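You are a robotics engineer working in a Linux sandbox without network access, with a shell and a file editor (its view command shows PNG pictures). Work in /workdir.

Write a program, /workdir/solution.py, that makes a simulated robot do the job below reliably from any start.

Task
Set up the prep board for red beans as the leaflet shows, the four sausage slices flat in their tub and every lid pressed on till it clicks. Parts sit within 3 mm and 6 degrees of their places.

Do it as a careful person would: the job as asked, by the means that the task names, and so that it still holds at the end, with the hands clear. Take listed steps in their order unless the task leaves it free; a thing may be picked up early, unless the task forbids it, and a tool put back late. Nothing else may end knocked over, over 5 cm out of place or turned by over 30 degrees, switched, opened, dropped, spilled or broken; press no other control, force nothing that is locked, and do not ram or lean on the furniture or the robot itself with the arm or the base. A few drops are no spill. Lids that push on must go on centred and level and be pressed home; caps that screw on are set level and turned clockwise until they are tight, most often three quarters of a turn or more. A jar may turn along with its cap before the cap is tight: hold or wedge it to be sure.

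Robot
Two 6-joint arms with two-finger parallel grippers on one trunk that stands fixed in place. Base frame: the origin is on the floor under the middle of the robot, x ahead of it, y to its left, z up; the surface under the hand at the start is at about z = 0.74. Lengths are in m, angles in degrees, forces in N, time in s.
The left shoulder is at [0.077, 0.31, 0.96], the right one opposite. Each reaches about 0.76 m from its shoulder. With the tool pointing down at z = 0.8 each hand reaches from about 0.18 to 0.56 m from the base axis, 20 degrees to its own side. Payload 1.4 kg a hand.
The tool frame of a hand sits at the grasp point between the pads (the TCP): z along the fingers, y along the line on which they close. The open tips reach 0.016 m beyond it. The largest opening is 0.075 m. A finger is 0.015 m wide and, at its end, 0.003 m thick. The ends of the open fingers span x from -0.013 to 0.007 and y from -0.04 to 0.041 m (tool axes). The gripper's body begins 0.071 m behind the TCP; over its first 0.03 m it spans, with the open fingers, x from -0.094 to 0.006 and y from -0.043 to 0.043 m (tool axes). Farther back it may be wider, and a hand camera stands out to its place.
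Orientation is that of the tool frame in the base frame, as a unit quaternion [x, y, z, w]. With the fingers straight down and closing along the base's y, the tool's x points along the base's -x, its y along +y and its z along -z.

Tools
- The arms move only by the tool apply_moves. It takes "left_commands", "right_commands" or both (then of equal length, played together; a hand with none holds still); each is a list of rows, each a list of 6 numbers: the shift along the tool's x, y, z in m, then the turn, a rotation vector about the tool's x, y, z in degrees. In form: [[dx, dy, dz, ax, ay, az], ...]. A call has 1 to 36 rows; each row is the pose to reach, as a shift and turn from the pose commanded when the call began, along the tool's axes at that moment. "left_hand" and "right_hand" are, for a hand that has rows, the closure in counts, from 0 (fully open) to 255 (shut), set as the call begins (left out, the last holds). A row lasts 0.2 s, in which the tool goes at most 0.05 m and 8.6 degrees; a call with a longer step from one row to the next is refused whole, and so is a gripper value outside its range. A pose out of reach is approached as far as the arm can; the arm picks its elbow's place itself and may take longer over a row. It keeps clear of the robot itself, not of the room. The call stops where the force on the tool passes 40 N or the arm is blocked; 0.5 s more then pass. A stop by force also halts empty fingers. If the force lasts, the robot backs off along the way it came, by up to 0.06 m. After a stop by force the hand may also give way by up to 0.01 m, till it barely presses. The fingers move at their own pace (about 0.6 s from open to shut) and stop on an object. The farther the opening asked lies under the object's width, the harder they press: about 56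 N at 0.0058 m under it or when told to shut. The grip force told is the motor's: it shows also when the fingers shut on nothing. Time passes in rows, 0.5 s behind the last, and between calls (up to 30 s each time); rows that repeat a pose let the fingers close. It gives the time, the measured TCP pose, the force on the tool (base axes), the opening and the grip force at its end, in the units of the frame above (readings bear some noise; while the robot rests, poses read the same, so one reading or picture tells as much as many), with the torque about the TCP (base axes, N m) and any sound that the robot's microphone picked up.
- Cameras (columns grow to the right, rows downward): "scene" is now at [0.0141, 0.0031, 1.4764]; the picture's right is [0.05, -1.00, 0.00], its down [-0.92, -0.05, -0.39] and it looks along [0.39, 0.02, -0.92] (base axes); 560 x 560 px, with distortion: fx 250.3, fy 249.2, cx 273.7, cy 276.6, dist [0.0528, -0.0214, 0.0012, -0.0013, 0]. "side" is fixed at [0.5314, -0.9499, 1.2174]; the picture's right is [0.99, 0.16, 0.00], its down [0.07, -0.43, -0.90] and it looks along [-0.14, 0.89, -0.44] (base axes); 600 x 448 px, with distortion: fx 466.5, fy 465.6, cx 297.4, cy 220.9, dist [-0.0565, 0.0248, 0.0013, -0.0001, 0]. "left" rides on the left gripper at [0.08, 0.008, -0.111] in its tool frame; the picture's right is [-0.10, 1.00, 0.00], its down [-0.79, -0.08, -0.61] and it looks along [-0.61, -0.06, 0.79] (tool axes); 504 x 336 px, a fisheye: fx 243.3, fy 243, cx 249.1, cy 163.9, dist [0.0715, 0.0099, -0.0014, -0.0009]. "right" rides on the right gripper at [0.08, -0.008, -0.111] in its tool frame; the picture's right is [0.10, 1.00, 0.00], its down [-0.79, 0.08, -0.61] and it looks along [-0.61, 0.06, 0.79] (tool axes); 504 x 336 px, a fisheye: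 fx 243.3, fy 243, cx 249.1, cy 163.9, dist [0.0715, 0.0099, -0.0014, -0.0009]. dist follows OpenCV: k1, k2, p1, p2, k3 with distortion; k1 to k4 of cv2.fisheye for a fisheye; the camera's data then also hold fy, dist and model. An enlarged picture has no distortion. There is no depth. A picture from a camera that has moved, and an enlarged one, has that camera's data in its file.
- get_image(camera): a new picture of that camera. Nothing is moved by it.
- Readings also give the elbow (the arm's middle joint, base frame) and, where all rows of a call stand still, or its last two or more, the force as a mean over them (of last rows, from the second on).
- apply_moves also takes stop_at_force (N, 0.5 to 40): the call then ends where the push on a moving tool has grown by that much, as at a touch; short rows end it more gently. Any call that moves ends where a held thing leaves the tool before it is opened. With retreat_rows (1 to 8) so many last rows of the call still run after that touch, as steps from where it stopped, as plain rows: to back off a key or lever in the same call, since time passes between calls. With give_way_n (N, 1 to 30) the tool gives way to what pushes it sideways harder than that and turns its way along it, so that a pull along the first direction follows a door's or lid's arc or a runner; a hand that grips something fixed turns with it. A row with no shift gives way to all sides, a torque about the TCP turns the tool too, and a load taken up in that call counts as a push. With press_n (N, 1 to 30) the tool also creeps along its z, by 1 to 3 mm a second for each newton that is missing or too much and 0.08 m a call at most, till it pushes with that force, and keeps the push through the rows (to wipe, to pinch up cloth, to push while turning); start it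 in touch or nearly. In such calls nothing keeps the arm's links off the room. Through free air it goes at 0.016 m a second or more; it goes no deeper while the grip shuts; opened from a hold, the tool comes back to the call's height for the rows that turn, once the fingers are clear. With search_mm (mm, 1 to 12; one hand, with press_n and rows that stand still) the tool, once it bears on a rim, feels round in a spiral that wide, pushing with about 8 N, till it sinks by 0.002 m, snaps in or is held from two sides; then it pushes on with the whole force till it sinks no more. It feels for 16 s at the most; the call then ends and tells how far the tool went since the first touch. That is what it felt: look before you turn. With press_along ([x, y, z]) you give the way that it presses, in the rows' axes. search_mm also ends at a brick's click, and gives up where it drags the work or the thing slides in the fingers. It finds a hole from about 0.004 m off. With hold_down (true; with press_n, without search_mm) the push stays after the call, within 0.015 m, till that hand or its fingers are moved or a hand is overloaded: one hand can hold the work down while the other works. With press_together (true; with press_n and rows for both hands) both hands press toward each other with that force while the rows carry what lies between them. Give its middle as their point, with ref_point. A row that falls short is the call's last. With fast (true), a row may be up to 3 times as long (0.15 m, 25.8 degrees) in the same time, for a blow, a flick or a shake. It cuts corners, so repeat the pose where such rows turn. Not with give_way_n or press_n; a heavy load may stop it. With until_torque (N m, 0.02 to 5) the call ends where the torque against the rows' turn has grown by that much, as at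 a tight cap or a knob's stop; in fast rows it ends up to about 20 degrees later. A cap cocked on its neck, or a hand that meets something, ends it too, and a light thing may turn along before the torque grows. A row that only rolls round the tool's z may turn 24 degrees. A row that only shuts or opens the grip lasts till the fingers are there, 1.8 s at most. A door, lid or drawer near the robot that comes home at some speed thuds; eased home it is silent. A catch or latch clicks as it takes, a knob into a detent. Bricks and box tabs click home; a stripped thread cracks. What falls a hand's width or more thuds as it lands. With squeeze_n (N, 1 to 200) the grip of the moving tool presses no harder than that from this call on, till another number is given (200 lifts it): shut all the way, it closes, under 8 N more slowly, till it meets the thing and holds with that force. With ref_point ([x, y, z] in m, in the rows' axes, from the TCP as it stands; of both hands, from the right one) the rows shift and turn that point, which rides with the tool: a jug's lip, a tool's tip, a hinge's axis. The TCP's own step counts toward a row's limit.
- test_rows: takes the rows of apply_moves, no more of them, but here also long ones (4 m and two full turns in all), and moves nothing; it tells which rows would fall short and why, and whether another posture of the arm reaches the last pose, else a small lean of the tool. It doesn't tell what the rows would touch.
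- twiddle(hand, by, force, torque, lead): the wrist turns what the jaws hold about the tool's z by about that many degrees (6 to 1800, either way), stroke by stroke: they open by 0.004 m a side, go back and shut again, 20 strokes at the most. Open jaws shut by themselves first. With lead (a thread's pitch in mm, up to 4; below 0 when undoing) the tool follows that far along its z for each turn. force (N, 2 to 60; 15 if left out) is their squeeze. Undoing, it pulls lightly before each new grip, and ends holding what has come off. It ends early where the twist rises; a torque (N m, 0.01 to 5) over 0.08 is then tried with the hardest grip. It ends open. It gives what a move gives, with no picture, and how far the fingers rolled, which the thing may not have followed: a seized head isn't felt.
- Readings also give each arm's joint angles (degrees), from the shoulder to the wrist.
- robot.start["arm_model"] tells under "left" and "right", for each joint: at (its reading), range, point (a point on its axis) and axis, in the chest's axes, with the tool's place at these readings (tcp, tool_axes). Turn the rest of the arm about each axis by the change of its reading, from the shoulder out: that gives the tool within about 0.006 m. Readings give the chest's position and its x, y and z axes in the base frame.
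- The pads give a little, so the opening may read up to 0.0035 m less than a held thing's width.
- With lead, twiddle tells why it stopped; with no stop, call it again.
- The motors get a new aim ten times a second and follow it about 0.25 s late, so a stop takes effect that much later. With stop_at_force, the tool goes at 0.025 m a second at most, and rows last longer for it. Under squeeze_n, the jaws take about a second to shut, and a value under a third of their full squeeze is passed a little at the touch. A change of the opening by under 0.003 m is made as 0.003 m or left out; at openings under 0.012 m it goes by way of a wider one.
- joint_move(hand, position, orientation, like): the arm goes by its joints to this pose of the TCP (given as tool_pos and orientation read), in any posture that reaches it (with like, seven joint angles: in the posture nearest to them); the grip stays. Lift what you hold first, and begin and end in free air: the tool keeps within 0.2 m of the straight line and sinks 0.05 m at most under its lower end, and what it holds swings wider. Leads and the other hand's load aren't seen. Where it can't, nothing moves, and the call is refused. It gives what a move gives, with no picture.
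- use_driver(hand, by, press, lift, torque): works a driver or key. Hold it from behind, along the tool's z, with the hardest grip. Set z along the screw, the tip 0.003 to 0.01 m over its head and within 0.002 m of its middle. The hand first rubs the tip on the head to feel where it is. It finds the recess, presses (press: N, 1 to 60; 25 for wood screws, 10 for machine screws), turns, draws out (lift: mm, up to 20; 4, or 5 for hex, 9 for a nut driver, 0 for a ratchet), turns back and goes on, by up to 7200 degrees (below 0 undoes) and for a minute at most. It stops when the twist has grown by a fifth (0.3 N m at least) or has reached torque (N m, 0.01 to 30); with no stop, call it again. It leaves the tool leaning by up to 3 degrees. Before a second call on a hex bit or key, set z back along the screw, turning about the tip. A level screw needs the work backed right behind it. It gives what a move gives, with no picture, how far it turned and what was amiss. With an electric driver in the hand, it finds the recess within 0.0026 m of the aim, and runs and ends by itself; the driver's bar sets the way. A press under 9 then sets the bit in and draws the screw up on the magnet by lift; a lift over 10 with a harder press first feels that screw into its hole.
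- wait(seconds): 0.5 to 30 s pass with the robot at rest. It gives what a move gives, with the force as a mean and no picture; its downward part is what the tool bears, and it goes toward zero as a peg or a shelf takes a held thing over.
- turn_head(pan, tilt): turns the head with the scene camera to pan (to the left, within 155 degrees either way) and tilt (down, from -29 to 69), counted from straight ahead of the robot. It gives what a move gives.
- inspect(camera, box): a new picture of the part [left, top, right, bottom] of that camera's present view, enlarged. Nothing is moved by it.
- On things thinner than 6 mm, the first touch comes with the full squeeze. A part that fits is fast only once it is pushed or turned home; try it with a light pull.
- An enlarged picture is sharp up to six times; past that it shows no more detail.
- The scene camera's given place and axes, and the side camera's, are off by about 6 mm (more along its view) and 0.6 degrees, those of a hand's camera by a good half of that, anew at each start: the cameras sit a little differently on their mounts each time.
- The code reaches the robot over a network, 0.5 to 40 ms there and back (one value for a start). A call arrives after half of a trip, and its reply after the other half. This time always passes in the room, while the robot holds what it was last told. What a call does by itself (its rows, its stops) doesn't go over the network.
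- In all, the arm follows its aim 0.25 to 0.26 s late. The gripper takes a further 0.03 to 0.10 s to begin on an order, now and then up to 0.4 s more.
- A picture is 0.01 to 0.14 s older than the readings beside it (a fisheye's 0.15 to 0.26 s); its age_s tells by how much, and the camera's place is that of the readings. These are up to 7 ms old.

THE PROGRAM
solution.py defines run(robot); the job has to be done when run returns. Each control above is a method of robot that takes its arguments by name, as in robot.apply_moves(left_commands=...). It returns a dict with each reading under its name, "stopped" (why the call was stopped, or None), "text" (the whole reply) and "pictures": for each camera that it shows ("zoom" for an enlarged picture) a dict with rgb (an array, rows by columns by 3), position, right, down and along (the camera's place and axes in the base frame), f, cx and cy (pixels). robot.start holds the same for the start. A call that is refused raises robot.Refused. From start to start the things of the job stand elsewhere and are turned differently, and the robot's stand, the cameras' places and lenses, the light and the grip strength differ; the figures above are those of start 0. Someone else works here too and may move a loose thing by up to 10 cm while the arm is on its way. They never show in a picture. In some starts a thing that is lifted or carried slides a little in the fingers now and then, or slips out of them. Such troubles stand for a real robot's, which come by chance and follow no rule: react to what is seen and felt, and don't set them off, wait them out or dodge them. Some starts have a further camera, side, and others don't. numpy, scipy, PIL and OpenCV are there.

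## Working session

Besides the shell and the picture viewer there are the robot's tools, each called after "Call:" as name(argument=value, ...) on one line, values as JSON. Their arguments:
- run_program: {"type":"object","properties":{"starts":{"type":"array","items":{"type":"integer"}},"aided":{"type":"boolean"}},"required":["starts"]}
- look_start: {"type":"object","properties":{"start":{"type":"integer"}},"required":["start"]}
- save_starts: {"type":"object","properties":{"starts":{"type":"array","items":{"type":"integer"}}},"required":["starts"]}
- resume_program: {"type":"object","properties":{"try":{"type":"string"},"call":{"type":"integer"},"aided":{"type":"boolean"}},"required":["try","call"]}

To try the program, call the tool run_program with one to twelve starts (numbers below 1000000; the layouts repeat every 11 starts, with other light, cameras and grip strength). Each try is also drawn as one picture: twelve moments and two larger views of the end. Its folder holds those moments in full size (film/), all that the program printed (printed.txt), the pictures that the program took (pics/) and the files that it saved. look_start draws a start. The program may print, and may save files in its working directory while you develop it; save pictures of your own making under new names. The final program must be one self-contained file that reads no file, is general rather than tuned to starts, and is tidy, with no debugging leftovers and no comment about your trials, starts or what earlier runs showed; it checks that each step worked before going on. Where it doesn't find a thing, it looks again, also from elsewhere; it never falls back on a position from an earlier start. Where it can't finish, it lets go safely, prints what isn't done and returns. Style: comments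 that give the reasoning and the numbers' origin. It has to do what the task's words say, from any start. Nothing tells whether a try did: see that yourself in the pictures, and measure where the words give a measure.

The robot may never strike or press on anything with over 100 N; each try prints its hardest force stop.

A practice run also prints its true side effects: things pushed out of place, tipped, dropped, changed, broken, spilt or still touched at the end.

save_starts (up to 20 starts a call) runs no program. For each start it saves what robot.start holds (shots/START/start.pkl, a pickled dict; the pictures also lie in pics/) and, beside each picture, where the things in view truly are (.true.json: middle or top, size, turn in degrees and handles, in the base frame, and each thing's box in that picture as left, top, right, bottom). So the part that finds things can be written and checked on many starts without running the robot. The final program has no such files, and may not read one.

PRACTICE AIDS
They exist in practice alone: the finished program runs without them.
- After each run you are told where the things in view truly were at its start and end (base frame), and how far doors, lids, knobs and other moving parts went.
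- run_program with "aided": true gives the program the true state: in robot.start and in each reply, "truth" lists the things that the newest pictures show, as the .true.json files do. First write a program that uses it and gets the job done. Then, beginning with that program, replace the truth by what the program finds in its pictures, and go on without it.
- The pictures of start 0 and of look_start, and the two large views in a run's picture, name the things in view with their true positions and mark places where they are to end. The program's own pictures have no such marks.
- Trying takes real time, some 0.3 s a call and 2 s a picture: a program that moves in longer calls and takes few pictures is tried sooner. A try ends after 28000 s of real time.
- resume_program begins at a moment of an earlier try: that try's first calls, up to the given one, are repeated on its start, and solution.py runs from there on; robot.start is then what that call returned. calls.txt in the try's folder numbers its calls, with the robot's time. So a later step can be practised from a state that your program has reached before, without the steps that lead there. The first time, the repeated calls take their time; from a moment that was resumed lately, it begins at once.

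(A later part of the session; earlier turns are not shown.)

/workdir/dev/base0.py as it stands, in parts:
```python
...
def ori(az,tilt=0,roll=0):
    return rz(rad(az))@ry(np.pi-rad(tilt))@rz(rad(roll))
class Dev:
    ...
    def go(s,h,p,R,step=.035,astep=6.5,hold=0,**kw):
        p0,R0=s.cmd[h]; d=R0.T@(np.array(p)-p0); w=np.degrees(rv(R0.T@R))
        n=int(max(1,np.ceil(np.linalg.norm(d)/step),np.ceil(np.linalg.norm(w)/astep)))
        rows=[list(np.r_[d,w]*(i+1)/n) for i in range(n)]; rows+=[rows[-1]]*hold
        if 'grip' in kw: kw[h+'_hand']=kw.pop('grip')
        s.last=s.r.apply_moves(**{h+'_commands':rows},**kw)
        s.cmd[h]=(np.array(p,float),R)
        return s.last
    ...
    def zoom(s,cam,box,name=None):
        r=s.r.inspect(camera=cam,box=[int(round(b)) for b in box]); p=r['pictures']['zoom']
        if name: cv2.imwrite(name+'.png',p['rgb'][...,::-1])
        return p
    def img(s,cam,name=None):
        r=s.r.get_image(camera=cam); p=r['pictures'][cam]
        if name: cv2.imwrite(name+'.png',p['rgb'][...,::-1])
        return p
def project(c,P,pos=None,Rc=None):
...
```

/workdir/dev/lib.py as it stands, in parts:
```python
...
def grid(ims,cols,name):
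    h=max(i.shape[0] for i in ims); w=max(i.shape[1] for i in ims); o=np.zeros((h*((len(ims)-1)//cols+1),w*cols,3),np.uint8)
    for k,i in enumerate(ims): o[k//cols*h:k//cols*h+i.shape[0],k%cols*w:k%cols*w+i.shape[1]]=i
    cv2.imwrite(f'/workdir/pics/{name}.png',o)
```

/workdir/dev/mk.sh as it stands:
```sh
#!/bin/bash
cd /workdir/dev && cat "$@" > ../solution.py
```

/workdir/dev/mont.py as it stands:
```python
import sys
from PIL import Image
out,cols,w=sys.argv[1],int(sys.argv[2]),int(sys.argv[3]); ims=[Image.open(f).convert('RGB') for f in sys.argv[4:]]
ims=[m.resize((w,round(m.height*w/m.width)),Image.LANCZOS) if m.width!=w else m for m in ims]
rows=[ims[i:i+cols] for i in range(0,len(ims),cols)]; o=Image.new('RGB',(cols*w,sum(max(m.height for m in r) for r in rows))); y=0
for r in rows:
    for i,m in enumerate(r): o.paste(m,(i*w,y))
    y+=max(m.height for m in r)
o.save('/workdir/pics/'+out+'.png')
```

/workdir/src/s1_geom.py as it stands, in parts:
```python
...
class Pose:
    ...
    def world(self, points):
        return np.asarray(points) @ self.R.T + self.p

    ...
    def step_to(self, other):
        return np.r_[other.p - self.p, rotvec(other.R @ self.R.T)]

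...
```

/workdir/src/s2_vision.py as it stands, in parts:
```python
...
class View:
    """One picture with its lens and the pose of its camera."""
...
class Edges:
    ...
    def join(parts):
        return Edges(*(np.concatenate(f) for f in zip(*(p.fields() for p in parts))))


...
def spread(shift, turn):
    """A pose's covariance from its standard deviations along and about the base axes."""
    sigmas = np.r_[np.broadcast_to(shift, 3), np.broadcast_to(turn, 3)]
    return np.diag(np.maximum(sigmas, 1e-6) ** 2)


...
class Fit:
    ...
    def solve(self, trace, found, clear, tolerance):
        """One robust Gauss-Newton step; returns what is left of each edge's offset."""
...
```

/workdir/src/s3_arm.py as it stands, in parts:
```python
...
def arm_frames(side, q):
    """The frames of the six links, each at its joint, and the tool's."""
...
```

View /workdir/pics/a.png

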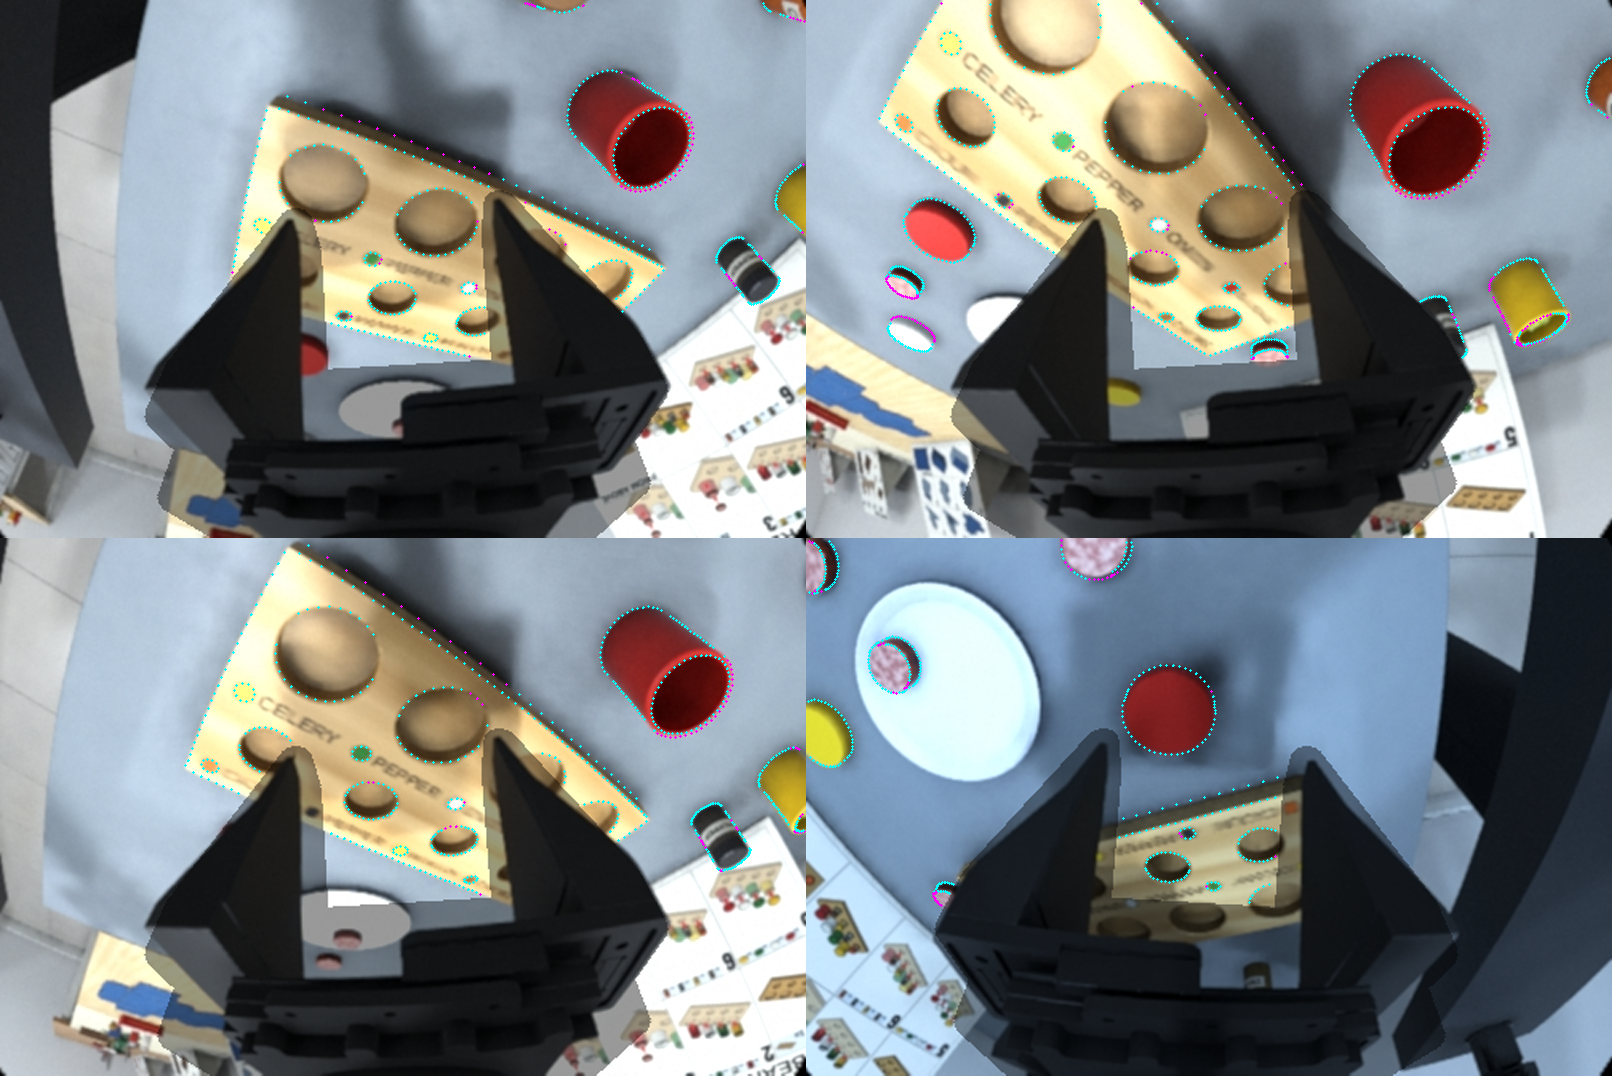

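```bash
cd /workdir/dev && cat > a4.py <<'EOF'
from lib import *
from scipy.optimize import least_squares
data=pickle.load(open('cal3.pkl','rb'))
def design(h,q,cam,qprev,opts):
    fr=arm_frames(h,q); ax=[2,1,1,1,0,2]; cols=[]; names=[]
    J=[np.r_[np.cross(f.R[:,a],cam.p-f.p),f.R[:,a]] for f,a in zip(fr,ax)]
    for i in range(6): cols.append(J[i]); names.append(f'off{i}')
    for i in range(3): cols.append(np.eye(6)[i]); names.append(f'base{i}')
    for i in range(2): cols.append(np.r_[np.cross(np.eye(3)[i],cam.p-fr[0].p),np.eye(3)[i]]); names.append(f'btilt{i}')
    T=fr[-1]
    for i in range(3): cols.append(np.r_[T.R[:,i],0,0,0]); names.append(f'mount{i}')
    for i in range(2): cols.append(np.r_[0,0,0,T.R[:,i]]); names.append(f'mrot{i}')
    if 'grav' in opts:
        m=[(1.2,(fr[1].p+fr[2].p)/2,1),(1.0,(fr[2].p+fr[3].p)/2,2),(.45,fr[4].p,3),(.4,fr[4].p+fr[4].R[:,2]*.02,4),(.6,fr[5].world([.005,0,.08]),5)]
        for i in range(1,5):
            tq=sum(np.cross(c-fr[i].p,[0,0,-9.81*mm])@fr[i].R[:,ax[i]] for mm,c,k in m if k>=i)
            cols.append(J[i]*tq); names.append(f'grav{i}')
    if 'lash' in opts:
        for i in range(6): cols.append(J[i]*np.sign(q[i]-qprev[i])); names.append(f'lash{i}')
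    if 'gain' in opts:
        for i in range(6): cols.append(J[i]*q[i]); names.append(f'gain{i}')
    return np.array(cols).T,names
for h in ('left','right'):
  D=[d for d in data if d[0]==h]
  for opts in ([],['grav'],['grav','lash'],['grav','lash','gain']):
    A=[];b=[];raw=[]
    for k,(h_,q,st,po,cov,ov,n) in enumerate(D):
        if k==0: continue
        M,names=design(h,q,st,D[k-1][1],opts); W=np.linalg.cholesky(np.linalg.inv(cov+spread(.0005,.1*DEG))).T
        A.append(W@M); b.append(W@st.step_to(po)); raw.append((M,st.step_to(po),st))
    A=np.vstack(A); b=np.concatenate(b)
    sg=np.array([{'off':.05,'bas':.005,'bti':.01,'mou':.004,'mro':.008,'gra':.02,'las':.01,'gai':.02}[n[:3]] for n in names])
    x=np.linalg.solve(A.T@A+np.diag(1/sg**2),A.T@b)
    r=np.array([y-M@x for M,y,st in raw])
    print(h,opts,'rms mm',np.round(r[:,:3].std(0)*1e3,2),'deg',np.round(r[:,3:].std(0)/DEG,2),'chi',round(np.std(b-A@x),2))
    if len(opts)>=2: print('   ',' '.join(f'{n}={v*1e3 if n[:3] in("bas","mou") else v/DEG:.2f}' for n,v in zip(names,x)))
EOF
python3 a4.py
```

```text
left [] rms mm [0.72 0.54 0.46] deg [0.1  0.16 0.12] chi 0.97
left ['grav'] rms mm [0.67 0.54 0.39] deg [0.1  0.12 0.12] chi 0.88
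left ['grav', 'lash'] rms mm [0.6  0.52 0.33] deg [0.07 0.11 0.12] chi 0.79
    off0=0.23 off1=-0.67 off2=-0.54 off3=0.38 off4=0.42 off5=-1.02 base0=1.31 base1=-2.37 base2=0.03 btilt0=0.61 btilt1=-0.29 mount0=-5.47 mount1=1.21 mount2=1.56 mrot0=-0.34 mrot1=0.26 grav1=0.04 grav2=0.18 grav3=0.72 grav4=0.38 lash0=-0.06 lash1=-0.01 lash2=0.02 lash3=-0.03 lash4=-0.07 lash5=-0.02
left ['grav', 'lash', 'gain'] rms mm [0.58 0.52 0.33] deg [0.06 0.11 0.11] chi 0.78
    off0=0.14 off1=-1.05 off2=0.05 off3=0.57 off4=0.40 off5=-1.01 base0=1.31 base1=-2.31 base2=-1.00 btilt0=0.55 btilt1=-0.33 mount0=-5.45 mount1=1.19 mount2=1.25 mrot0=-0.35 mrot1=0.25 grav1=0.12 grav2=0.03 grav3=0.76 grav4=-0.05 lash0=-0.05 lash1=-0.01 lash2=0.02 lash3=-0.03 lash4=-0.06 lash5=-0.04 gain0=-0.11 gain1=-0.39 gain2=-0.02 gain3=-0.04 gain4=-0.43 gain5=0.04
right [] rms mm [0.78 0.91 0.66] deg [0.14 0.17 0.13] chi 1.06
right ['grav'] rms mm [0.72 0.85 0.63] deg [0.1  0.16 0.13] chi 0.95
right ['grav', 'lash'] rms mm [0.75 0.82 0.58] deg [0.09 0.16 0.12] chi 0.89
    off0=0.26 off1=-0.91 off2=0.28 off3=3.70 off4=0.25 off5=-0.76 base0=15.02 base1=-0.82 base2=-6.22 btilt0=0.21 btilt1=-0.61 mount0=-3.03 mount1=-0.42 mount2=3.76 mrot0=-0.26 mrot1=-0.19 grav1=0.10 grav2=-0.04 grav3=0.81 grav4=1.53 lash0=-0.05 lash1=-0.02 lash2=0.00 lash3=0.02 lash4=-0.07 lash5=-0.02
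right ['grav', 'lash', 'gain'] rms mm [0.73 0.81 0.56] deg [0.08 0.15 0.12] chi 0.87
    off0=0.22 off1=-0.51 off2=1.60 off3=2.19 off4=0.18 off5=-0.77 base0=15.73 base1=-0.63 base2=-3.89 btilt0=0.16 btilt1=-0.66 mount0=-3.00 mount1=-0.42 mount2=3.45 mrot0=-0.24 mrot1=-0.20 grav1=0.04 grav2=-0.17 grav3=1.57 grav4=0.49 lash0=-0.05 lash1=-0.02 lash2=0.00 lash3=0.01 lash4=-0.07 lash5=-0.02 gain0=0.12 gain1=0.24 gain2=-0.07 gain3=0.89 gain4=-0.68 gain5=-0.03
```

```bash
cd /workdir/dev && cat > a5.py <<'EOF'
from lib import *
from scipy.optimize import least_squares
def tri(s,pairs):
    d=pickle.load(open(f'../shots/{s}/start.pkl','rb'))['pictures']
    V={k:View(p) for k,p in d.items()}
    for name,z,obs in pairs:
        f=lambda x:np.concatenate([V[c].project(np.r_[x[:2],z if z else x[2]])-uv for c,uv in obs.items()]+[[1e-3*(x[2]-.8)]])
        r=least_squares(f,[.4,0,.8]); print(s,name,np.r_[r.x[:2],z or r.x[2]],round(abs(r.fun).max(),1))
tri(0,[('table far left',.74,{'scene':(121,137)}),('leaf bl',.74,{'scene':(212,181)}),('leaf br',.74,{'scene':(325,184)}),('leaf br side',.74,{'side':(459,252)}),
 ('leaf tl',None,{'scene':(201,77),'side':(506,97)}),('leaf tr',None,{'scene':(340,81),'side':(577,139)}),
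 ('table near right',.74,{'side':(68,383)}),('table right far',.74,{'scene':(422,168)}),('table right',.74,{'scene':(448,285)}),
 ('plat back right',.893,{'scene':(487,450)}),('plat back left',.893,{'scene':(66,424)}),('plat front',.893,{'scene':(280,322)}),('plat front r side',.893,{'side':(102,282)}),('plat front l side',.893,{'side':(232,122)}),('plat front r side .85',.85,{'side':(102,282)}),('plat front .85',.85,{'scene':(280,322)}),('plat back right .85',.85,{'scene':(487,450)})])
def px(col,row,x,y): return (80+(x-800*col)/2,60+(y-500*row)/2)
for s,(c,r),pts in [(2,(0,1),[(38,708),(260,778),(500,770)]),(3,(1,1),[(922,712),(1099,786),(1303,787)]),(4,(0,2),[(90,1230),(281,1306),(515,1313)]),(5,(1,2),[(908,1310),(1085,1371),(1285,1365)]),(6,(0,0),[(84,255),(292,302),(495,275)]),(7,(1,0),[(848,308),(1052,365),(1272,347)]),(8,(0,1),[(166,790),(309,869),(516,895)]),(9,(1,1),[(917,803),(1108,862),(1318,858)]),(10,(0,2),[(68,1203),(260,1285)])]:
    tri(s,[(n,.74,{'scene':px(c,r,*p)}) for n,p in zip(('corner','leaf l','leaf r'),pts)])
EOF
python3 a5.py | paste - - -; cat > e4.py <<'EOF'
def run(robot):
    D=Dev(robot); out={'truth':robot.start['truth']}
    for h,s in (('left',1),('right',-1)):
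        p=D.cmd[h][0]
        D.go(h,[p[0],p[1],1.0],ori(0)); D.go(h,[.28,.36*s,.98],ori(15*s)); robot.wait(seconds=.5)
        out[h]=D.zoom(h,[150,90,350,250])
        D.go(h,[.12,.47*s,1.02],ori(70*s))
    robot.turn_head(pan=0,tilt=58); robot.wait(seconds=.5)
    sc=out['full']=D.img('scene'); out['zoom']=[]
    for y in (.41,0,-.41):
        u=project(sc,[[x,y+dy,z] for x,z in((.22,.74),(.83,.8)) for dy in(-.27,.27)])
        out['zoom'].append(D.zoom('scene',np.r_[u.min(0),u.max(0)]))
    out['truth']=robot.get_image(camera='scene')['truth']
    pickle.dump(out,open('out.pkl','wb'))
EOF
./mk.sh base0.py e4.py
```

```text
0 table far left [0.9084 0.6663 0.74  ] 0.0	0 leaf bl [0.7045 0.2706 0.74  ] 0.0	0 leaf br [ 0.7125 -0.1544  0.74  ] 0.0
0 leaf br side [ 0.7299 -0.0736  0.74  ] 0.0	0 leaf tl [0.8561 0.2641 0.9992] 0.5	0 leaf tr [ 0.8678 -0.1513  1.0064] 3.8
0 table near right [ 0.1451 -0.5353  0.74  ] 0.0	0 table right far [ 0.8055 -0.5249  0.74  ] 0.0	0 table right [ 0.3237 -0.5214  0.74  ] 0.0
0 plat back right [-0.0794 -0.4102  0.893 ] 0.0	0 plat back left [-0.0767  0.4077  0.893 ] 0.0	0 plat front [ 0.1446 -0.0051  0.893 ] 0.0
0 plat front r side [ 0.2105 -0.5046  0.893 ] 0.0	0 plat front l side [0.141  0.3147 0.893 ] 0.0	0 plat front r side .85 [ 0.168  -0.4455  0.85  ] 0.0
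0 plat front .85 [ 0.1542 -0.0057  0.85  ] 0.0	0 plat back right .85 [-0.0862 -0.4407  0.85  ] 0.0	2 corner [0.9235 0.5922 0.74  ] 0.0
2 leaf l [0.7309 0.1767 0.74  ] 0.0	2 leaf r [ 0.7249 -0.2461  0.74  ] 0.0	3 corner [0.9751 0.6288 0.74  ] 0.0
3 leaf l [0.7663 0.2079 0.74  ] 0.0	3 leaf r [ 0.7765 -0.2139  0.74  ] 0.0	4 corner [0.9265 0.5877 0.74  ] 0.0
4 leaf l [0.7264 0.1925 0.74  ] 0.0	4 leaf r [ 0.7081 -0.2347  0.74  ] 0.0	5 corner [0.9502 0.5954 0.74  ] 0.0
5 leaf l [0.7407 0.1779 0.74  ] 0.0	5 leaf r [ 0.7377 -0.2466  0.74  ] 0.0	6 corner [0.9199 0.4697 0.74  ] 0.0
6 leaf l [0.7206 0.057  0.74  ] 0.0	6 leaf r [ 0.7198 -0.3637  0.74  ] 0.0	7 corner [0.9071 0.5767 0.74  ] 0.0
7 leaf l [0.7091 0.1694 0.74  ] 0.0	7 leaf r [ 0.707  -0.2531  0.74  ] 0.0	8 corner [0.9433 0.7119 0.74  ] 0.0
8 leaf l [0.7529 0.3132 0.74  ] 0.0	8 leaf r [ 0.7577 -0.1071  0.74  ] 0.0	9 corner [0.9487 0.4879 0.74  ] 0.0
9 leaf l [0.7267 0.0748 0.74  ] 0.0	9 leaf r [ 0.6882 -0.3553  0.74  ] 0.0	10 corner [0.9335 0.6943 0.74  ] 0.0
10 leaf l [0.73   0.2715 0.74  ] 0.0		
```

Call:
run_program(starts=[0,1,2,3,4,5,6,7,8,9,10], aided=true)

```text
start 0: the program ran to its end; ended at 14 s after 17 calls; force stops 0; side effects: none; picture: runs/006_start0/film.png
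truly, at the start (base frame, m): prep board middle [0.515, 0.129, 0.751], turned -91.0 degrees; celery tub middle [0.547, 0.467, 0.77], turned -88.0 degrees; pepper tub middle [0.704, 0.358, 0.77], turned -99.0 degrees; onion tub middle [0.661, 0.087, 0.77], turned 171.0 degrees; sausage tub middle [0.665, 0.484, 0.77], turned 124.0 degrees; cajun seasoning jar middle [0.539, 0.341, 0.768], turned 148.0 degrees; black pepper jar middle [0.362, 0.289, 0.768], turned -154.0 degrees; bouillon jar middle [0.407, 0.439, 0.768], turned 152.0 degrees; thyme jar middle [0.666, 0.206, 0.768], turned 4.0 degrees; thick sausage slice middle [0.356, -0.288, 0.746], turned 159.0 degrees; thick sausage slice middle [0.357, 0.043, 0.746], turned 145.0 degrees; thick sausage slice middle [0.657, -0.032, 0.746], turned -80.0 degrees; thick sausage slice middle [0.357, -0.212, 0.746], turned -132.0 degrees; tub lid middle [0.604, -0.127, 0.747], turned -92.0 degrees; tub lid middle [0.632, -0.434, 0.747], turned 105.0 degrees; tub lid middle [0.452, -0.359, 0.747], turned -108.0 degrees
truly, at the end (base frame, m): prep board middle [0.515, 0.129, 0.751], turned -91.0 degrees; celery tub middle [0.547, 0.467, 0.77], turned -88.0 degrees; pepper tub middle [0.704, 0.358, 0.77], turned -99.0 degrees; onion tub middle [0.661, 0.087, 0.77], turned 171.0 degrees; sausage tub middle [0.665, 0.484, 0.77], turned 124.0 degrees; cajun seasoning jar middle [0.539, 0.341, 0.768], turned 148.0 degrees; black pepper jar middle [0.362, 0.289, 0.768], turned -154.0 degrees; bouillon jar middle [0.407, 0.439, 0.768], turned 152.0 degrees; thyme jar middle [0.666, 0.206, 0.768], turned 4.0 degrees; thick sausage slice middle [0.356, -0.288, 0.746], turned 159.0 degrees; thick sausage slice middle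 [0.357, 0.043, 0.746], turned 145.0 degrees; thick sausage slice middle [0.657, -0.032, 0.746], turned -80.0 degrees; thick sausage slice middle [0.357, -0.212, 0.746], turned -132.0 degrees; tub lid middle [0.604, -0.127, 0.747], turned -92.0 degrees; tub lid middle [0.632, -0.434, 0.747], turned 105.0 degrees; tub lid middle [0.452, -0.359, 0.747], turned -108.0 degrees

start 1: the program ran to its end; ended at 14 s after 17 calls; force stops 0; side effects: none; picture: runs/006_start1/film.png
truly, at the start (base frame, m): prep board middle [0.567, 0.129, 0.751], turned -90.0 degrees; celery tub middle [0.423, 0.383, 0.77], turned 139.0 degrees; pepper tub middle [0.387, 0.503, 0.77], turned 14.0 degrees; onion tub middle [0.686, 0.367, 0.77], turned -16.0 degrees; sausage tub middle [0.373, 0.243, 0.77], turned 48.0 degrees; cajun seasoning jar middle [0.47, 0.537, 0.768], turned 66.0 degrees; black pepper jar middle [0.503, 0.392, 0.768], turned 152.0 degrees; bouillon jar middle [0.5, 0.46, 0.768], turned -15.0 degrees; thyme jar middle [0.688, 0.041, 0.768], turned -123.0 degrees; thick sausage slice middle [0.337, 0.139, 0.746], turned 9.0 degrees; thick sausage slice middle [0.694, 0.161, 0.746], turned 26.0 degrees; thick sausage slice middle [0.356, -0.111, 0.746], turned 60.0 degrees; thick sausage slice middle [0.429, -0.405, 0.746], turned 142.0 degrees; tub lid middle [0.675, -0.1, 0.747], turned 106.0 degrees; tub lid middle [0.685, -0.248, 0.747], turned -145.0 degrees; tub lid middle [0.791, -0.362, 0.747], turned 68.0 degrees
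truly, at the end (base frame, m): prep board middle [0.567, 0.129, 0.751], turned -90.0 degrees; celery tub middle [0.423, 0.383, 0.77], turned 139.0 degrees; pepper tub middle [0.387, 0.503, 0.77], turned 14.0 degrees; onion tub middle [0.686, 0.367, 0.77], turned -16.0 degrees; sausage tub middle [0.373, 0.243, 0.77], turned 48.0 degrees; cajun seasoning jar middle [0.47, 0.537, 0.768], turned 66.0 degrees; black pepper jar middle [0.503, 0.392, 0.768], turned 152.0 degrees; bouillon jar middle [0.5, 0.46, 0.768], turned -15.0 degrees; thyme jar middle [0.688, 0.041, 0.768], turned -123.0 degrees; thick sausage slice middle [0.337, 0.139, 0.746], turned 9.0 degrees; thick sausage slice middle [0.694, 0.161, 0.746], turned 26.0 degrees; thick sausage slice middle [0.356, -0.111, 0.746], turned 60.0 degrees; thick sausage slice middle [0.429, -0.405, 0.746], turned 142.0 degrees; tub lid middle [0.675, -0.1, 0.747], turned 106.0 degrees; tub lid middle [0.685, -0.248, 0.747], turned -145.0 degrees; tub lid middle [0.791, -0.362, 0.747], turned 68.0 degrees

start 2: the program ran to its end; ended at 14 s after 17 calls; force stops 0; side effects: none; picture: runs/006_start2/film.png
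truly, at the start (base frame, m): prep board middle [0.431, -0.012, 0.751], turned -176.0 degrees; celery tub middle [0.343, 0.364, 0.77], turned 56.0 degrees; pepper tub middle [0.366, 0.14, 0.77], turned -16.0 degrees; onion tub middle [0.707, 0.389, 0.77], turned -75.0 degrees; sausage tub middle [0.49, 0.407, 0.77], turned -149.0 degrees; cajun seasoning jar middle [0.476, 0.198, 0.768], turned -157.0 degrees; black pepper jar middle [0.76, 0.238, 0.768], turned -154.0 degrees; bouillon jar middle [0.668, 0.069, 0.768], turned -45.0 degrees; thyme jar middle [0.639, 0.278, 0.768], turned -116.0 degrees; thick sausage slice middle [0.516, -0.517, 0.746], turned 40.0 degrees; thick sausage slice middle [0.664, -0.119, 0.746], turned 72.0 degrees; thick sausage slice middle [0.617, -0.29, 0.746], turned 154.0 degrees; thick sausage slice middle [0.304, -0.309, 0.746], turned 83.0 degrees; tub lid middle [0.563, -0.445, 0.747], turned 89.0 degrees; tub lid middle [0.735, -0.446, 0.747], turned -49.0 degrees; tub lid middle [0.393, -0.471, 0.747], turned 68.0 degrees
truly, at the end (base frame, m): prep board middle [0.431, -0.012, 0.751], turned -176.0 degrees; celery tub middle [0.343, 0.364, 0.77], turned 56.0 degrees; pepper tub middle [0.366, 0.14, 0.77], turned -16.0 degrees; onion tub middle [0.707, 0.389, 0.77], turned -75.0 degrees; sausage tub middle [0.49, 0.407, 0.77], turned -149.0 degrees; cajun seasoning jar middle [0.476, 0.198, 0.768], turned -157.0 degrees; black pepper jar middle [0.76, 0.238, 0.768], turned -154.0 degrees; bouillon jar middle [0.668, 0.069, 0.768], turned -45.0 degrees; thyme jar middle [0.639, 0.278, 0.768], turned -116.0 degrees; thick sausage slice middle [0.516, -0.517, 0.746], turned 40.0 degrees; thick sausage slice middle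 [0.664, -0.119, 0.746], turned 72.0 degrees; thick sausage slice middle [0.617, -0.29, 0.746], turned 154.0 degrees; thick sausage slice middle [0.304, -0.309, 0.746], turned 83.0 degrees; tub lid middle [0.563, -0.445, 0.747], turned 89.0 degrees; tub lid middle [0.735, -0.446, 0.747], turned -49.0 degrees; tub lid middle [0.393, -0.471, 0.747], turned 68.0 degrees

start 3: the program ran to its end; ended at 14 s after 17 calls; force stops 0; side effects: none; picture: runs/006_start3/film.png
truly, at the start (base frame, m): prep board middle [0.449, -0.002, 0.751], turned 6.0 degrees; celery tub middle [0.694, 0.233, 0.77], turned 101.0 degrees; pepper tub middle [0.363, 0.323, 0.77], turned 133.0 degrees; onion tub middle [0.664, 0.383, 0.77], turned 155.0 degrees; sausage tub middle [0.462, 0.158, 0.77], turned -29.0 degrees; cajun seasoning jar middle [0.511, 0.308, 0.768], turned 41.0 degrees; black pepper jar middle [0.692, 0.145, 0.768], turned -93.0 degrees; bouillon jar middle [0.459, 0.495, 0.768], turned -171.0 degrees; thyme jar middle [0.364, 0.194, 0.768], turned 41.0 degrees; thick sausage slice middle [0.553, -0.261, 0.75], turned -85.0 degrees; thick sausage slice middle [0.585, -0.352, 0.746], turned -8.0 degrees; thick sausage slice middle [0.39, -0.283, 0.746], turned -80.0 degrees; thick sausage slice middle [0.673, -0.024, 0.746], turned -40.0 degrees; tub lid middle [0.674, -0.238, 0.747], turned 115.0 degrees; tub lid middle [0.751, -0.393, 0.747], turned 78.0 degrees; tub lid middle [0.444, -0.392, 0.747], turned 35.0 degrees
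truly, at the end (base frame, m): prep board middle [0.449, -0.002, 0.751], turned 6.0 degrees; celery tub middle [0.694, 0.233, 0.77], turned 101.0 degrees; pepper tub middle [0.363, 0.323, 0.77], turned 133.0 degrees; onion tub middle [0.664, 0.383, 0.77], turned 155.0 degrees; sausage tub middle [0.462, 0.158, 0.77], turned -29.0 degrees; cajun seasoning jar middle [0.511, 0.308, 0.768], turned 41.0 degrees; black pepper jar middle [0.692, 0.145, 0.768], turned -93.0 degrees; bouillon jar middle [0.459, 0.495, 0.768], turned -171.0 degrees; thyme jar middle [0.364, 0.194, 0.768], turned 41.0 degrees; thick sausage slice middle [0.553, -0.261, 0.75], turned -85.0 degrees; thick sausage slice middle [0.585, -0.352, 0.746], turned -8.0 degrees; thick sausage slice middle [0.39, -0.283, 0.746], turned -80.0 degrees; thick sausage slice middle [0.673, -0.024, 0.746], turned -40.0 degrees; tub lid middle [0.674, -0.238, 0.747], turned 115.0 degrees; tub lid middle [0.751, -0.393, 0.747], turned 78.0 degrees; tub lid middle [0.444, -0.392, 0.747], turned 35.0 degrees

start 4: the program ran to its end; ended at 14 s after 17 calls; force stops 0; side effects: none; picture: runs/006_start4/film.png
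truly, at the start (base frame, m): prep board middle [0.457, -0.002, 0.751], turned -6.0 degrees; celery tub middle [0.506, 0.371, 0.77], turned -66.0 degrees; pepper tub middle [0.375, 0.213, 0.77], turned 59.0 degrees; onion tub middle [0.615, 0.158, 0.77], turned -8.0 degrees; sausage tub middle [0.724, 0.371, 0.77], turned -94.0 degrees; cajun seasoning jar middle [0.527, 0.173, 0.768], turned -42.0 degrees; black pepper jar middle [0.512, 0.477, 0.768], turned 97.0 degrees; bouillon jar middle [0.292, 0.267, 0.768], turned -121.0 degrees; thyme jar middle [0.642, 0.364, 0.768], turned -57.0 degrees; thick sausage slice middle [0.464, -0.4, 0.746], turned 6.0 degrees; thick sausage slice middle [0.647, -0.153, 0.746], turned -140.0 degrees; thick sausage slice middle [0.384, -0.144, 0.746], turned 126.0 degrees; thick sausage slice middle [0.536, -0.244, 0.75], turned 87.0 degrees; tub lid middle [0.282, -0.265, 0.747], turned -134.0 degrees; tub lid middle [0.676, -0.396, 0.747], turned -102.0 degrees; tub lid middle [0.734, -0.506, 0.747], turned 86.0 degrees
truly, at the end (base frame, m): prep board middle [0.457, -0.002, 0.751], turned -6.0 degrees; celery tub middle [0.506, 0.371, 0.77], turned -66.0 degrees; pepper tub middle [0.375, 0.213, 0.77], turned 59.0 degrees; onion tub middle [0.615, 0.158, 0.77], turned -8.0 degrees; sausage tub middle [0.724, 0.371, 0.77], turned -94.0 degrees; cajun seasoning jar middle [0.527, 0.173, 0.768], turned -42.0 degrees; black pepper jar middle [0.512, 0.477, 0.768], turned 97.0 degrees; bouillon jar middle [0.292, 0.267, 0.768], turned -121.0 degrees; thyme jar middle [0.642, 0.364, 0.768], turned -57.0 degrees; thick sausage slice middle [0.464, -0.4, 0.746], turned 6.0 degrees; thick sausage slice middle [0.647, -0.153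, 0.746], turned -140.0 degrees; thick sausage slice middle [0.384, -0.144, 0.746], turned 126.0 degrees; thick sausage slice middle [0.536, -0.244, 0.75], turned 87.0 degrees; tub lid middle [0.282, -0.265, 0.747], turned -134.0 degrees; tub lid middle [0.676, -0.396, 0.747], turned -102.0 degrees; tub lid middle [0.734, -0.506, 0.747], turned 86.0 degrees

start 5: the program ran to its end; ended at 13 s after 17 calls; force stops 0; side effects: none; picture: runs/006_start5/film.png
truly, at the start (base frame, m): prep board middle [0.453, 0.022, 0.751], turned 37.0 degrees; celery tub middle [0.663, 0.318, 0.77], turned 38.0 degrees; pepper tub middle [0.561, 0.249, 0.77], turned -141.0 degrees; onion tub middle [0.538, 0.357, 0.77], turned -160.0 degrees; sausage tub middle [0.472, 0.273, 0.77], turned -167.0 degrees; cajun seasoning jar middle [0.398, 0.339, 0.768], turned 22.0 degrees; black pepper jar middle [0.446, 0.475, 0.768], turned 69.0 degrees; bouillon jar middle [0.742, 0.253, 0.768], turned 134.0 degrees; thyme jar middle [0.368, 0.256, 0.768], turned -134.0 degrees; thick sausage slice middle [0.613, -0.198, 0.746], turned 172.0 degrees; thick sausage slice middle [0.519, -0.42, 0.746], turned -109.0 degrees; thick sausage slice middle [0.51, -0.263, 0.751], turned 134.0 degrees; thick sausage slice middle [0.299, -0.291, 0.746], turned 102.0 degrees; tub lid middle [0.692, -0.366, 0.747], turned -21.0 degrees; tub lid middle [0.528, -0.546, 0.747], turned 9.0 degrees; tub lid middle [0.419, -0.481, 0.747], turned 50.0 degrees
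truly, at the end (base frame, m): prep board middle [0.453, 0.022, 0.751], turned 37.0 degrees; celery tub middle [0.663, 0.318, 0.77], turned 38.0 degrees; pepper tub middle [0.561, 0.249, 0.77], turned -141.0 degrees; onion tub middle [0.538, 0.357, 0.77], turned -160.0 degrees; sausage tub middle [0.472, 0.273, 0.77], turned -167.0 degrees; cajun seasoning jar middle [0.398, 0.339, 0.768], turned 22.0 degrees; black pepper jar middle [0.446, 0.475, 0.768], turned 69.0 degrees; bouillon jar middle [0.742, 0.253, 0.768], turned 134.0 degrees; thyme jar middle [0.368, 0.256, 0.768], turned -134.0 degrees; thick sausage slice middle [0.613, -0.198, 0.746], turned 172.0 degrees; thick sausage slice middle [0.519, -0.42, 0.746], turned -109.0 degrees; thick sausage slice middle [0.51, -0.263, 0.751], turned 134.0 degrees; thick sausage slice middle [0.299, -0.291, 0.746], turned 102.0 degrees; tub lid middle [0.692, -0.366, 0.747], turned -21.0 degrees; tub lid middle [0.528, -0.546, 0.747], turned 9.0 degrees; tub lid middle [0.419, -0.481, 0.747], turned 50.0 degrees

start 6: the program ran to its end; ended at 13 s after 17 calls; force stops 0; side effects: none; picture: runs/006_start6/film.png
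truly, at the start (base frame, m): prep board middle [0.516, -0.118, 0.751], turned -89.0 degrees; celery tub middle [0.595, 0.295, 0.77], turned -165.0 degrees; pepper tub middle [0.412, 0.343, 0.77], turned -20.0 degrees; onion tub middle [0.505, 0.123, 0.77], turned -128.0 degrees; sausage tub middle [0.367, 0.144, 0.77], turned 83.0 degrees; cajun seasoning jar middle [0.682, 0.12, 0.768], turned 19.0 degrees; black pepper jar middle [0.727, 0.255, 0.768], turned 12.0 degrees; bouillon jar middle [0.64, -0.052, 0.768], turned 109.0 degrees; thyme jar middle [0.356, 0.034, 0.768], turned -19.0 degrees; thick sausage slice middle [0.364, -0.515, 0.746], turned 147.0 degrees; thick sausage slice middle [0.314, -0.176, 0.746], turned -150.0 degrees; thick sausage slice middle [0.601, -0.327, 0.746], turned -169.0 degrees; thick sausage slice middle [0.255, -0.303, 0.746], turned -113.0 degrees; tub lid middle [0.332, -0.254, 0.747], turned 10.0 degrees; tub lid middle [0.613, -0.468, 0.747], turned 44.0 degrees; tub lid middle [0.482, -0.523, 0.747], turned 89.0 degrees
truly, at the end (base frame, m): prep board middle [0.516, -0.118, 0.751], turned -89.0 degrees; celery tub middle [0.595, 0.295, 0.77], turned -165.0 degrees; pepper tub middle [0.412, 0.343, 0.77], turned -20.0 degrees; onion tub middle [0.505, 0.123, 0.77], turned -128.0 degrees; sausage tub middle [0.367, 0.144, 0.77], turned 83.0 degrees; cajun seasoning jar middle [0.682, 0.12, 0.768], turned 19.0 degrees; black pepper jar middle [0.727, 0.255, 0.768], turned 12.0 degrees; bouillon jar middle [0.64, -0.052, 0.768], turned 109.0 degrees; thyme jar middle [0.356, 0.034, 0.768], turned -19.0 degrees; thick sausage slice middle [0.364, -0.515, 0.746], turned 147.0 degrees; thick sausage slice middle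 [0.314, -0.176, 0.746], turned -150.0 degrees; thick sausage slice middle [0.601, -0.327, 0.746], turned -169.0 degrees; thick sausage slice middle [0.255, -0.303, 0.746], turned -113.0 degrees; tub lid middle [0.332, -0.254, 0.747], turned 10.0 degrees; tub lid middle [0.613, -0.468, 0.747], turned 44.0 degrees; tub lid middle [0.482, -0.523, 0.747], turned 89.0 degrees

start 7: the program ran to its end; ended at 13 s after 17 calls; force stops 0; side effects: none; picture: runs/006_start7/film.png
truly, at the start (base frame, m): prep board middle [0.438, 0.044, 0.751], turned -172.0 degrees; celery tub middle [0.696, 0.233, 0.77], turned -139.0 degrees; pepper tub middle [0.4, 0.33, 0.77], turned 59.0 degrees; onion tub middle [0.563, -0.146, 0.77], turned 4.0 degrees; sausage tub middle [0.634, 0.423, 0.77], turned -8.0 degrees; cajun seasoning jar middle [0.382, 0.194, 0.768], turned 164.0 degrees; black pepper jar middle [0.615, 0.208, 0.768], turned 22.0 degrees; bouillon jar middle [0.565, 0.351, 0.768], turned 18.0 degrees; thyme jar middle [0.531, 0.21, 0.768], turned -24.0 degrees; thick sausage slice middle [0.523, -0.488, 0.746], turned 78.0 degrees; thick sausage slice middle [0.29, -0.276, 0.746], turned -121.0 degrees; thick sausage slice middle [0.442, -0.305, 0.75], turned -135.0 degrees; thick sausage slice middle [0.431, -0.125, 0.746], turned 170.0 degrees; tub lid middle [0.644, -0.267, 0.747], turned -14.0 degrees; tub lid middle [0.751, -0.373, 0.747], turned -35.0 degrees; tub lid middle [0.387, -0.481, 0.747], turned 43.0 degrees
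truly, at the end (base frame, m): prep board middle [0.438, 0.044, 0.751], turned -172.0 degrees; celery tub middle [0.696, 0.233, 0.77], turned -139.0 degrees; pepper tub middle [0.4, 0.33, 0.77], turned 59.0 degrees; onion tub middle [0.563, -0.146, 0.77], turned 4.0 degrees; sausage tub middle [0.634, 0.423, 0.77], turned -8.0 degrees; cajun seasoning jar middle [0.382, 0.194, 0.768], turned 164.0 degrees; black pepper jar middle [0.615, 0.208, 0.768], turned 22.0 degrees; bouillon jar middle [0.565, 0.351, 0.768], turned 18.0 degrees; thyme jar middle [0.531, 0.21, 0.768], turned -24.0 degrees; thick sausage slice middle [0.523, -0.488, 0.746], turned 78.0 degrees; thick sausage slice middle [0.29, -0.276, 0.746], turned -121.0 degrees; thick sausage slice middle [0.442, -0.305, 0.75], turned -135.0 degrees; thick sausage slice middle [0.431, -0.125, 0.746], turned 170.0 degrees; tub lid middle [0.644, -0.267, 0.747], turned -14.0 degrees; tub lid middle [0.751, -0.373, 0.747], turned -35.0 degrees; tub lid middle [0.387, -0.481, 0.747], turned 43.0 degrees

start 8: the program ran to its end; ended at 14 s after 17 calls; force stops 0; side effects: none; picture: runs/006_start8/film.png
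truly, at the start (base frame, m): prep board middle [0.448, 0.091, 0.751], turned 175.0 degrees; celery tub middle [0.784, 0.445, 0.77], turned -166.0 degrees; pepper tub middle [0.677, 0.241, 0.77], turned 61.0 degrees; onion tub middle [0.392, 0.373, 0.77], turned 46.0 degrees; sausage tub middle [0.458, 0.511, 0.77], turned -140.0 degrees; cajun seasoning jar middle [0.642, 0.602, 0.768], turned 180.0 degrees; black pepper jar middle [0.468, 0.242, 0.768], turned 80.0 degrees; bouillon jar middle [0.396, 0.593, 0.768], turned -67.0 degrees; thyme jar middle [0.667, 0.096, 0.768], turned -63.0 degrees; thick sausage slice middle [0.562, -0.411, 0.746], turned 173.0 degrees; thick sausage slice middle [0.536, -0.166, 0.75], turned 131.0 degrees; thick sausage slice middle [0.667, 0.026, 0.746], turned 44.0 degrees; thick sausage slice middle [0.417, -0.253, 0.746], turned 114.0 degrees; tub lid middle [0.707, -0.073, 0.747], turned 36.0 degrees; tub lid middle [0.687, -0.379, 0.747], turned -133.0 degrees; tub lid middle [0.531, -0.307, 0.747], turned 60.0 degrees
truly, at the end (base frame, m): prep board middle [0.448, 0.091, 0.751], turned 175.0 degrees; celery tub middle [0.784, 0.445, 0.77], turned -166.0 degrees; pepper tub middle [0.677, 0.241, 0.77], turned 61.0 degrees; onion tub middle [0.392, 0.373, 0.77], turned 46.0 degrees; sausage tub middle [0.458, 0.511, 0.77], turned -140.0 degrees; cajun seasoning jar middle [0.642, 0.602, 0.768], turned 180.0 degrees; black pepper jar middle [0.468, 0.242, 0.768], turned 80.0 degrees; bouillon jar middle [0.396, 0.593, 0.768], turned -67.0 degrees; thyme jar middle [0.667, 0.096, 0.768], turned -63.0 degrees; thick sausage slice middle [0.562, -0.411, 0.746], turned 173.0 degrees; thick sausage slice middle [0.536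, -0.166, 0.75], turned 131.0 degrees; thick sausage slice middle [0.667, 0.026, 0.746], turned 44.0 degrees; thick sausage slice middle [0.417, -0.253, 0.746], turned 114.0 degrees; tub lid middle [0.707, -0.073, 0.747], turned 36.0 degrees; tub lid middle [0.687, -0.379, 0.747], turned -133.0 degrees; tub lid middle [0.531, -0.307, 0.747], turned 60.0 degrees

start 9: the program ran to its end; ended at 13 s after 17 calls; force stops 0; side effects: none; picture: runs/006_start9/film.png
truly, at the start (base frame, m): prep board middle [0.514, -0.135, 0.751], turned -94.0 degrees; celery tub middle [0.582, 0.08, 0.77], turned 179.0 degrees; pepper tub middle [0.521, 0.341, 0.77], turned -35.0 degrees; onion tub middle [0.353, 0.129, 0.77], turned -142.0 degrees; sausage tub middle [0.469, 0.117, 0.77], turned 102.0 degrees; cajun seasoning jar middle [0.32, 0.236, 0.768], turned 97.0 degrees; black pepper jar middle [0.558, 0.16, 0.768], turned -146.0 degrees; bouillon jar middle [0.667, 0.222, 0.768], turned -5.0 degrees; thyme jar middle [0.508, 0.254, 0.768], turned -37.0 degrees; thick sausage slice middle [0.747, -0.425, 0.746], turned -60.0 degrees; thick sausage slice middle [0.332, -0.344, 0.746], turned 25.0 degrees; thick sausage slice middle [0.435, -0.531, 0.746], turned 90.0 degrees; thick sausage slice middle [0.358, -0.003, 0.746], turned -89.0 degrees; tub lid middle [0.611, -0.369, 0.747], turned -88.0 degrees; tub lid middle [0.497, -0.652, 0.747], turned 45.0 degrees; tub lid middle [0.608, -0.65, 0.747], turned 83.0 degrees
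truly, at the end (base frame, m): prep board middle [0.514, -0.135, 0.751], turned -94.0 degrees; celery tub middle [0.582, 0.08, 0.77], turned 179.0 degrees; pepper tub middle [0.521, 0.341, 0.77], turned -35.0 degrees; onion tub middle [0.353, 0.129, 0.77], turned -142.0 degrees; sausage tub middle [0.469, 0.117, 0.77], turned 102.0 degrees; cajun seasoning jar middle [0.32, 0.236, 0.768], turned 97.0 degrees; black pepper jar middle [0.558, 0.16, 0.768], turned -146.0 degrees; bouillon jar middle [0.667, 0.222, 0.768], turned -5.0 degrees; thyme jar middle [0.508, 0.254, 0.768], turned -37.0 degrees; thick sausage slice middle [0.747, -0.425, 0.746], turned -60.0 degrees; thick sausage slice middle [0.332, -0.344, 0.746], turned 25.0 degrees; thick sausage slice middle [0.435, -0.531, 0.746], turned 90.0 degrees; thick sausage slice middle [0.358, -0.003, 0.746], turned -89.0 degrees; tub lid middle [0.611, -0.369, 0.747], turned -88.0 degrees; tub lid middle [0.497, -0.652, 0.747], turned 45.0 degrees; tub lid middle [0.608, -0.65, 0.747], turned 83.0 degrees

start 10: the program ran to its end; ended at 14 s after 17 calls; force stops 0; side effects: none; picture: runs/006_start10/film.png
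truly, at the start (base frame, m): prep board middle [0.509, 0.085, 0.751], turned -88.0 degrees; celery tub middle [0.7, 0.425, 0.77], turned 104.0 degrees; pepper tub middle [0.361, 0.31, 0.77], turned -113.0 degrees; onion tub middle [0.65, 0.196, 0.77], turned -100.0 degrees; sausage tub middle [0.593, 0.528, 0.77], turned -93.0 degrees; cajun seasoning jar middle [0.726, 0.52, 0.768], turned -44.0 degrees; black pepper jar middle [0.499, 0.332, 0.768], turned 87.0 degrees; bouillon jar middle [0.606, 0.375, 0.768], turned -6.0 degrees; thyme jar middle [0.494, 0.497, 0.768], turned 91.0 degrees; thick sausage slice middle [0.496, -0.301, 0.746], turned 7.0 degrees; thick sausage slice middle [0.366, 0.076, 0.746], turned -150.0 degrees; thick sausage slice middle [0.419, -0.144, 0.746], turned -47.0 degrees; thick sausage slice middle [0.294, 0.109, 0.746], turned -83.0 degrees; tub lid middle [0.657, -0.123, 0.747], turned 29.0 degrees; tub lid middle [0.641, -0.389, 0.747], turned -145.0 degrees; tub lid middle [0.38, -0.379, 0.747], turned -17.0 degrees
truly, at the end (base frame, m): prep board middle [0.509, 0.085, 0.751], turned -88.0 degrees; celery tub middle [0.7, 0.425, 0.77], turned 104.0 degrees; pepper tub middle [0.361, 0.31, 0.77], turned -113.0 degrees; onion tub middle [0.65, 0.196, 0.77], turned -100.0 degrees; sausage tub middle [0.593, 0.528, 0.77], turned -93.0 degrees; cajun seasoning jar middle [0.726, 0.52, 0.768], turned -44.0 degrees; black pepper jar middle [0.499, 0.332, 0.768], turned 87.0 degrees; bouillon jar middle [0.606, 0.375, 0.768], turned -6.0 degrees; thyme jar middle [0.494, 0.497, 0.768], turned 91.0 degrees; thick sausage slice middle [0.496, -0.301, 0.746], turned 7.0 degrees; thick sausage slice middle [0.366, 0.076,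 0.746], turned -150.0 degrees; thick sausage slice middle [0.419, -0.144, 0.746], turned -47.0 degrees; thick sausage slice middle [0.294, 0.109, 0.746], turned -83.0 degrees; tub lid middle [0.657, -0.123, 0.747], turned 29.0 degrees; tub lid middle [0.641, -0.389, 0.747], turned -145.0 degrees; tub lid middle [0.38, -0.379, 0.747], turned -17.0 degrees
```

```bash
cd /workdir/dev
python3 - <<'EOF'
from lib import *
ims=[]
for s in (1,5,9,6):
    o=pickle.load(open(f'../runs/006_start{s}/out.pkl','rb'))
    ims+=[cv2.resize(z['rgb'][...,::-1],(460,460),interpolation=cv2.INTER_AREA) for z in o['zoom']]
    print([round(z['f']) for z in o['zoom']])
grid(ims,3,'a')
EOF
```

```text
[710, 758, 711]
[710, 758, 712]
[714, 762, 712]
[713, 757, 711]
```

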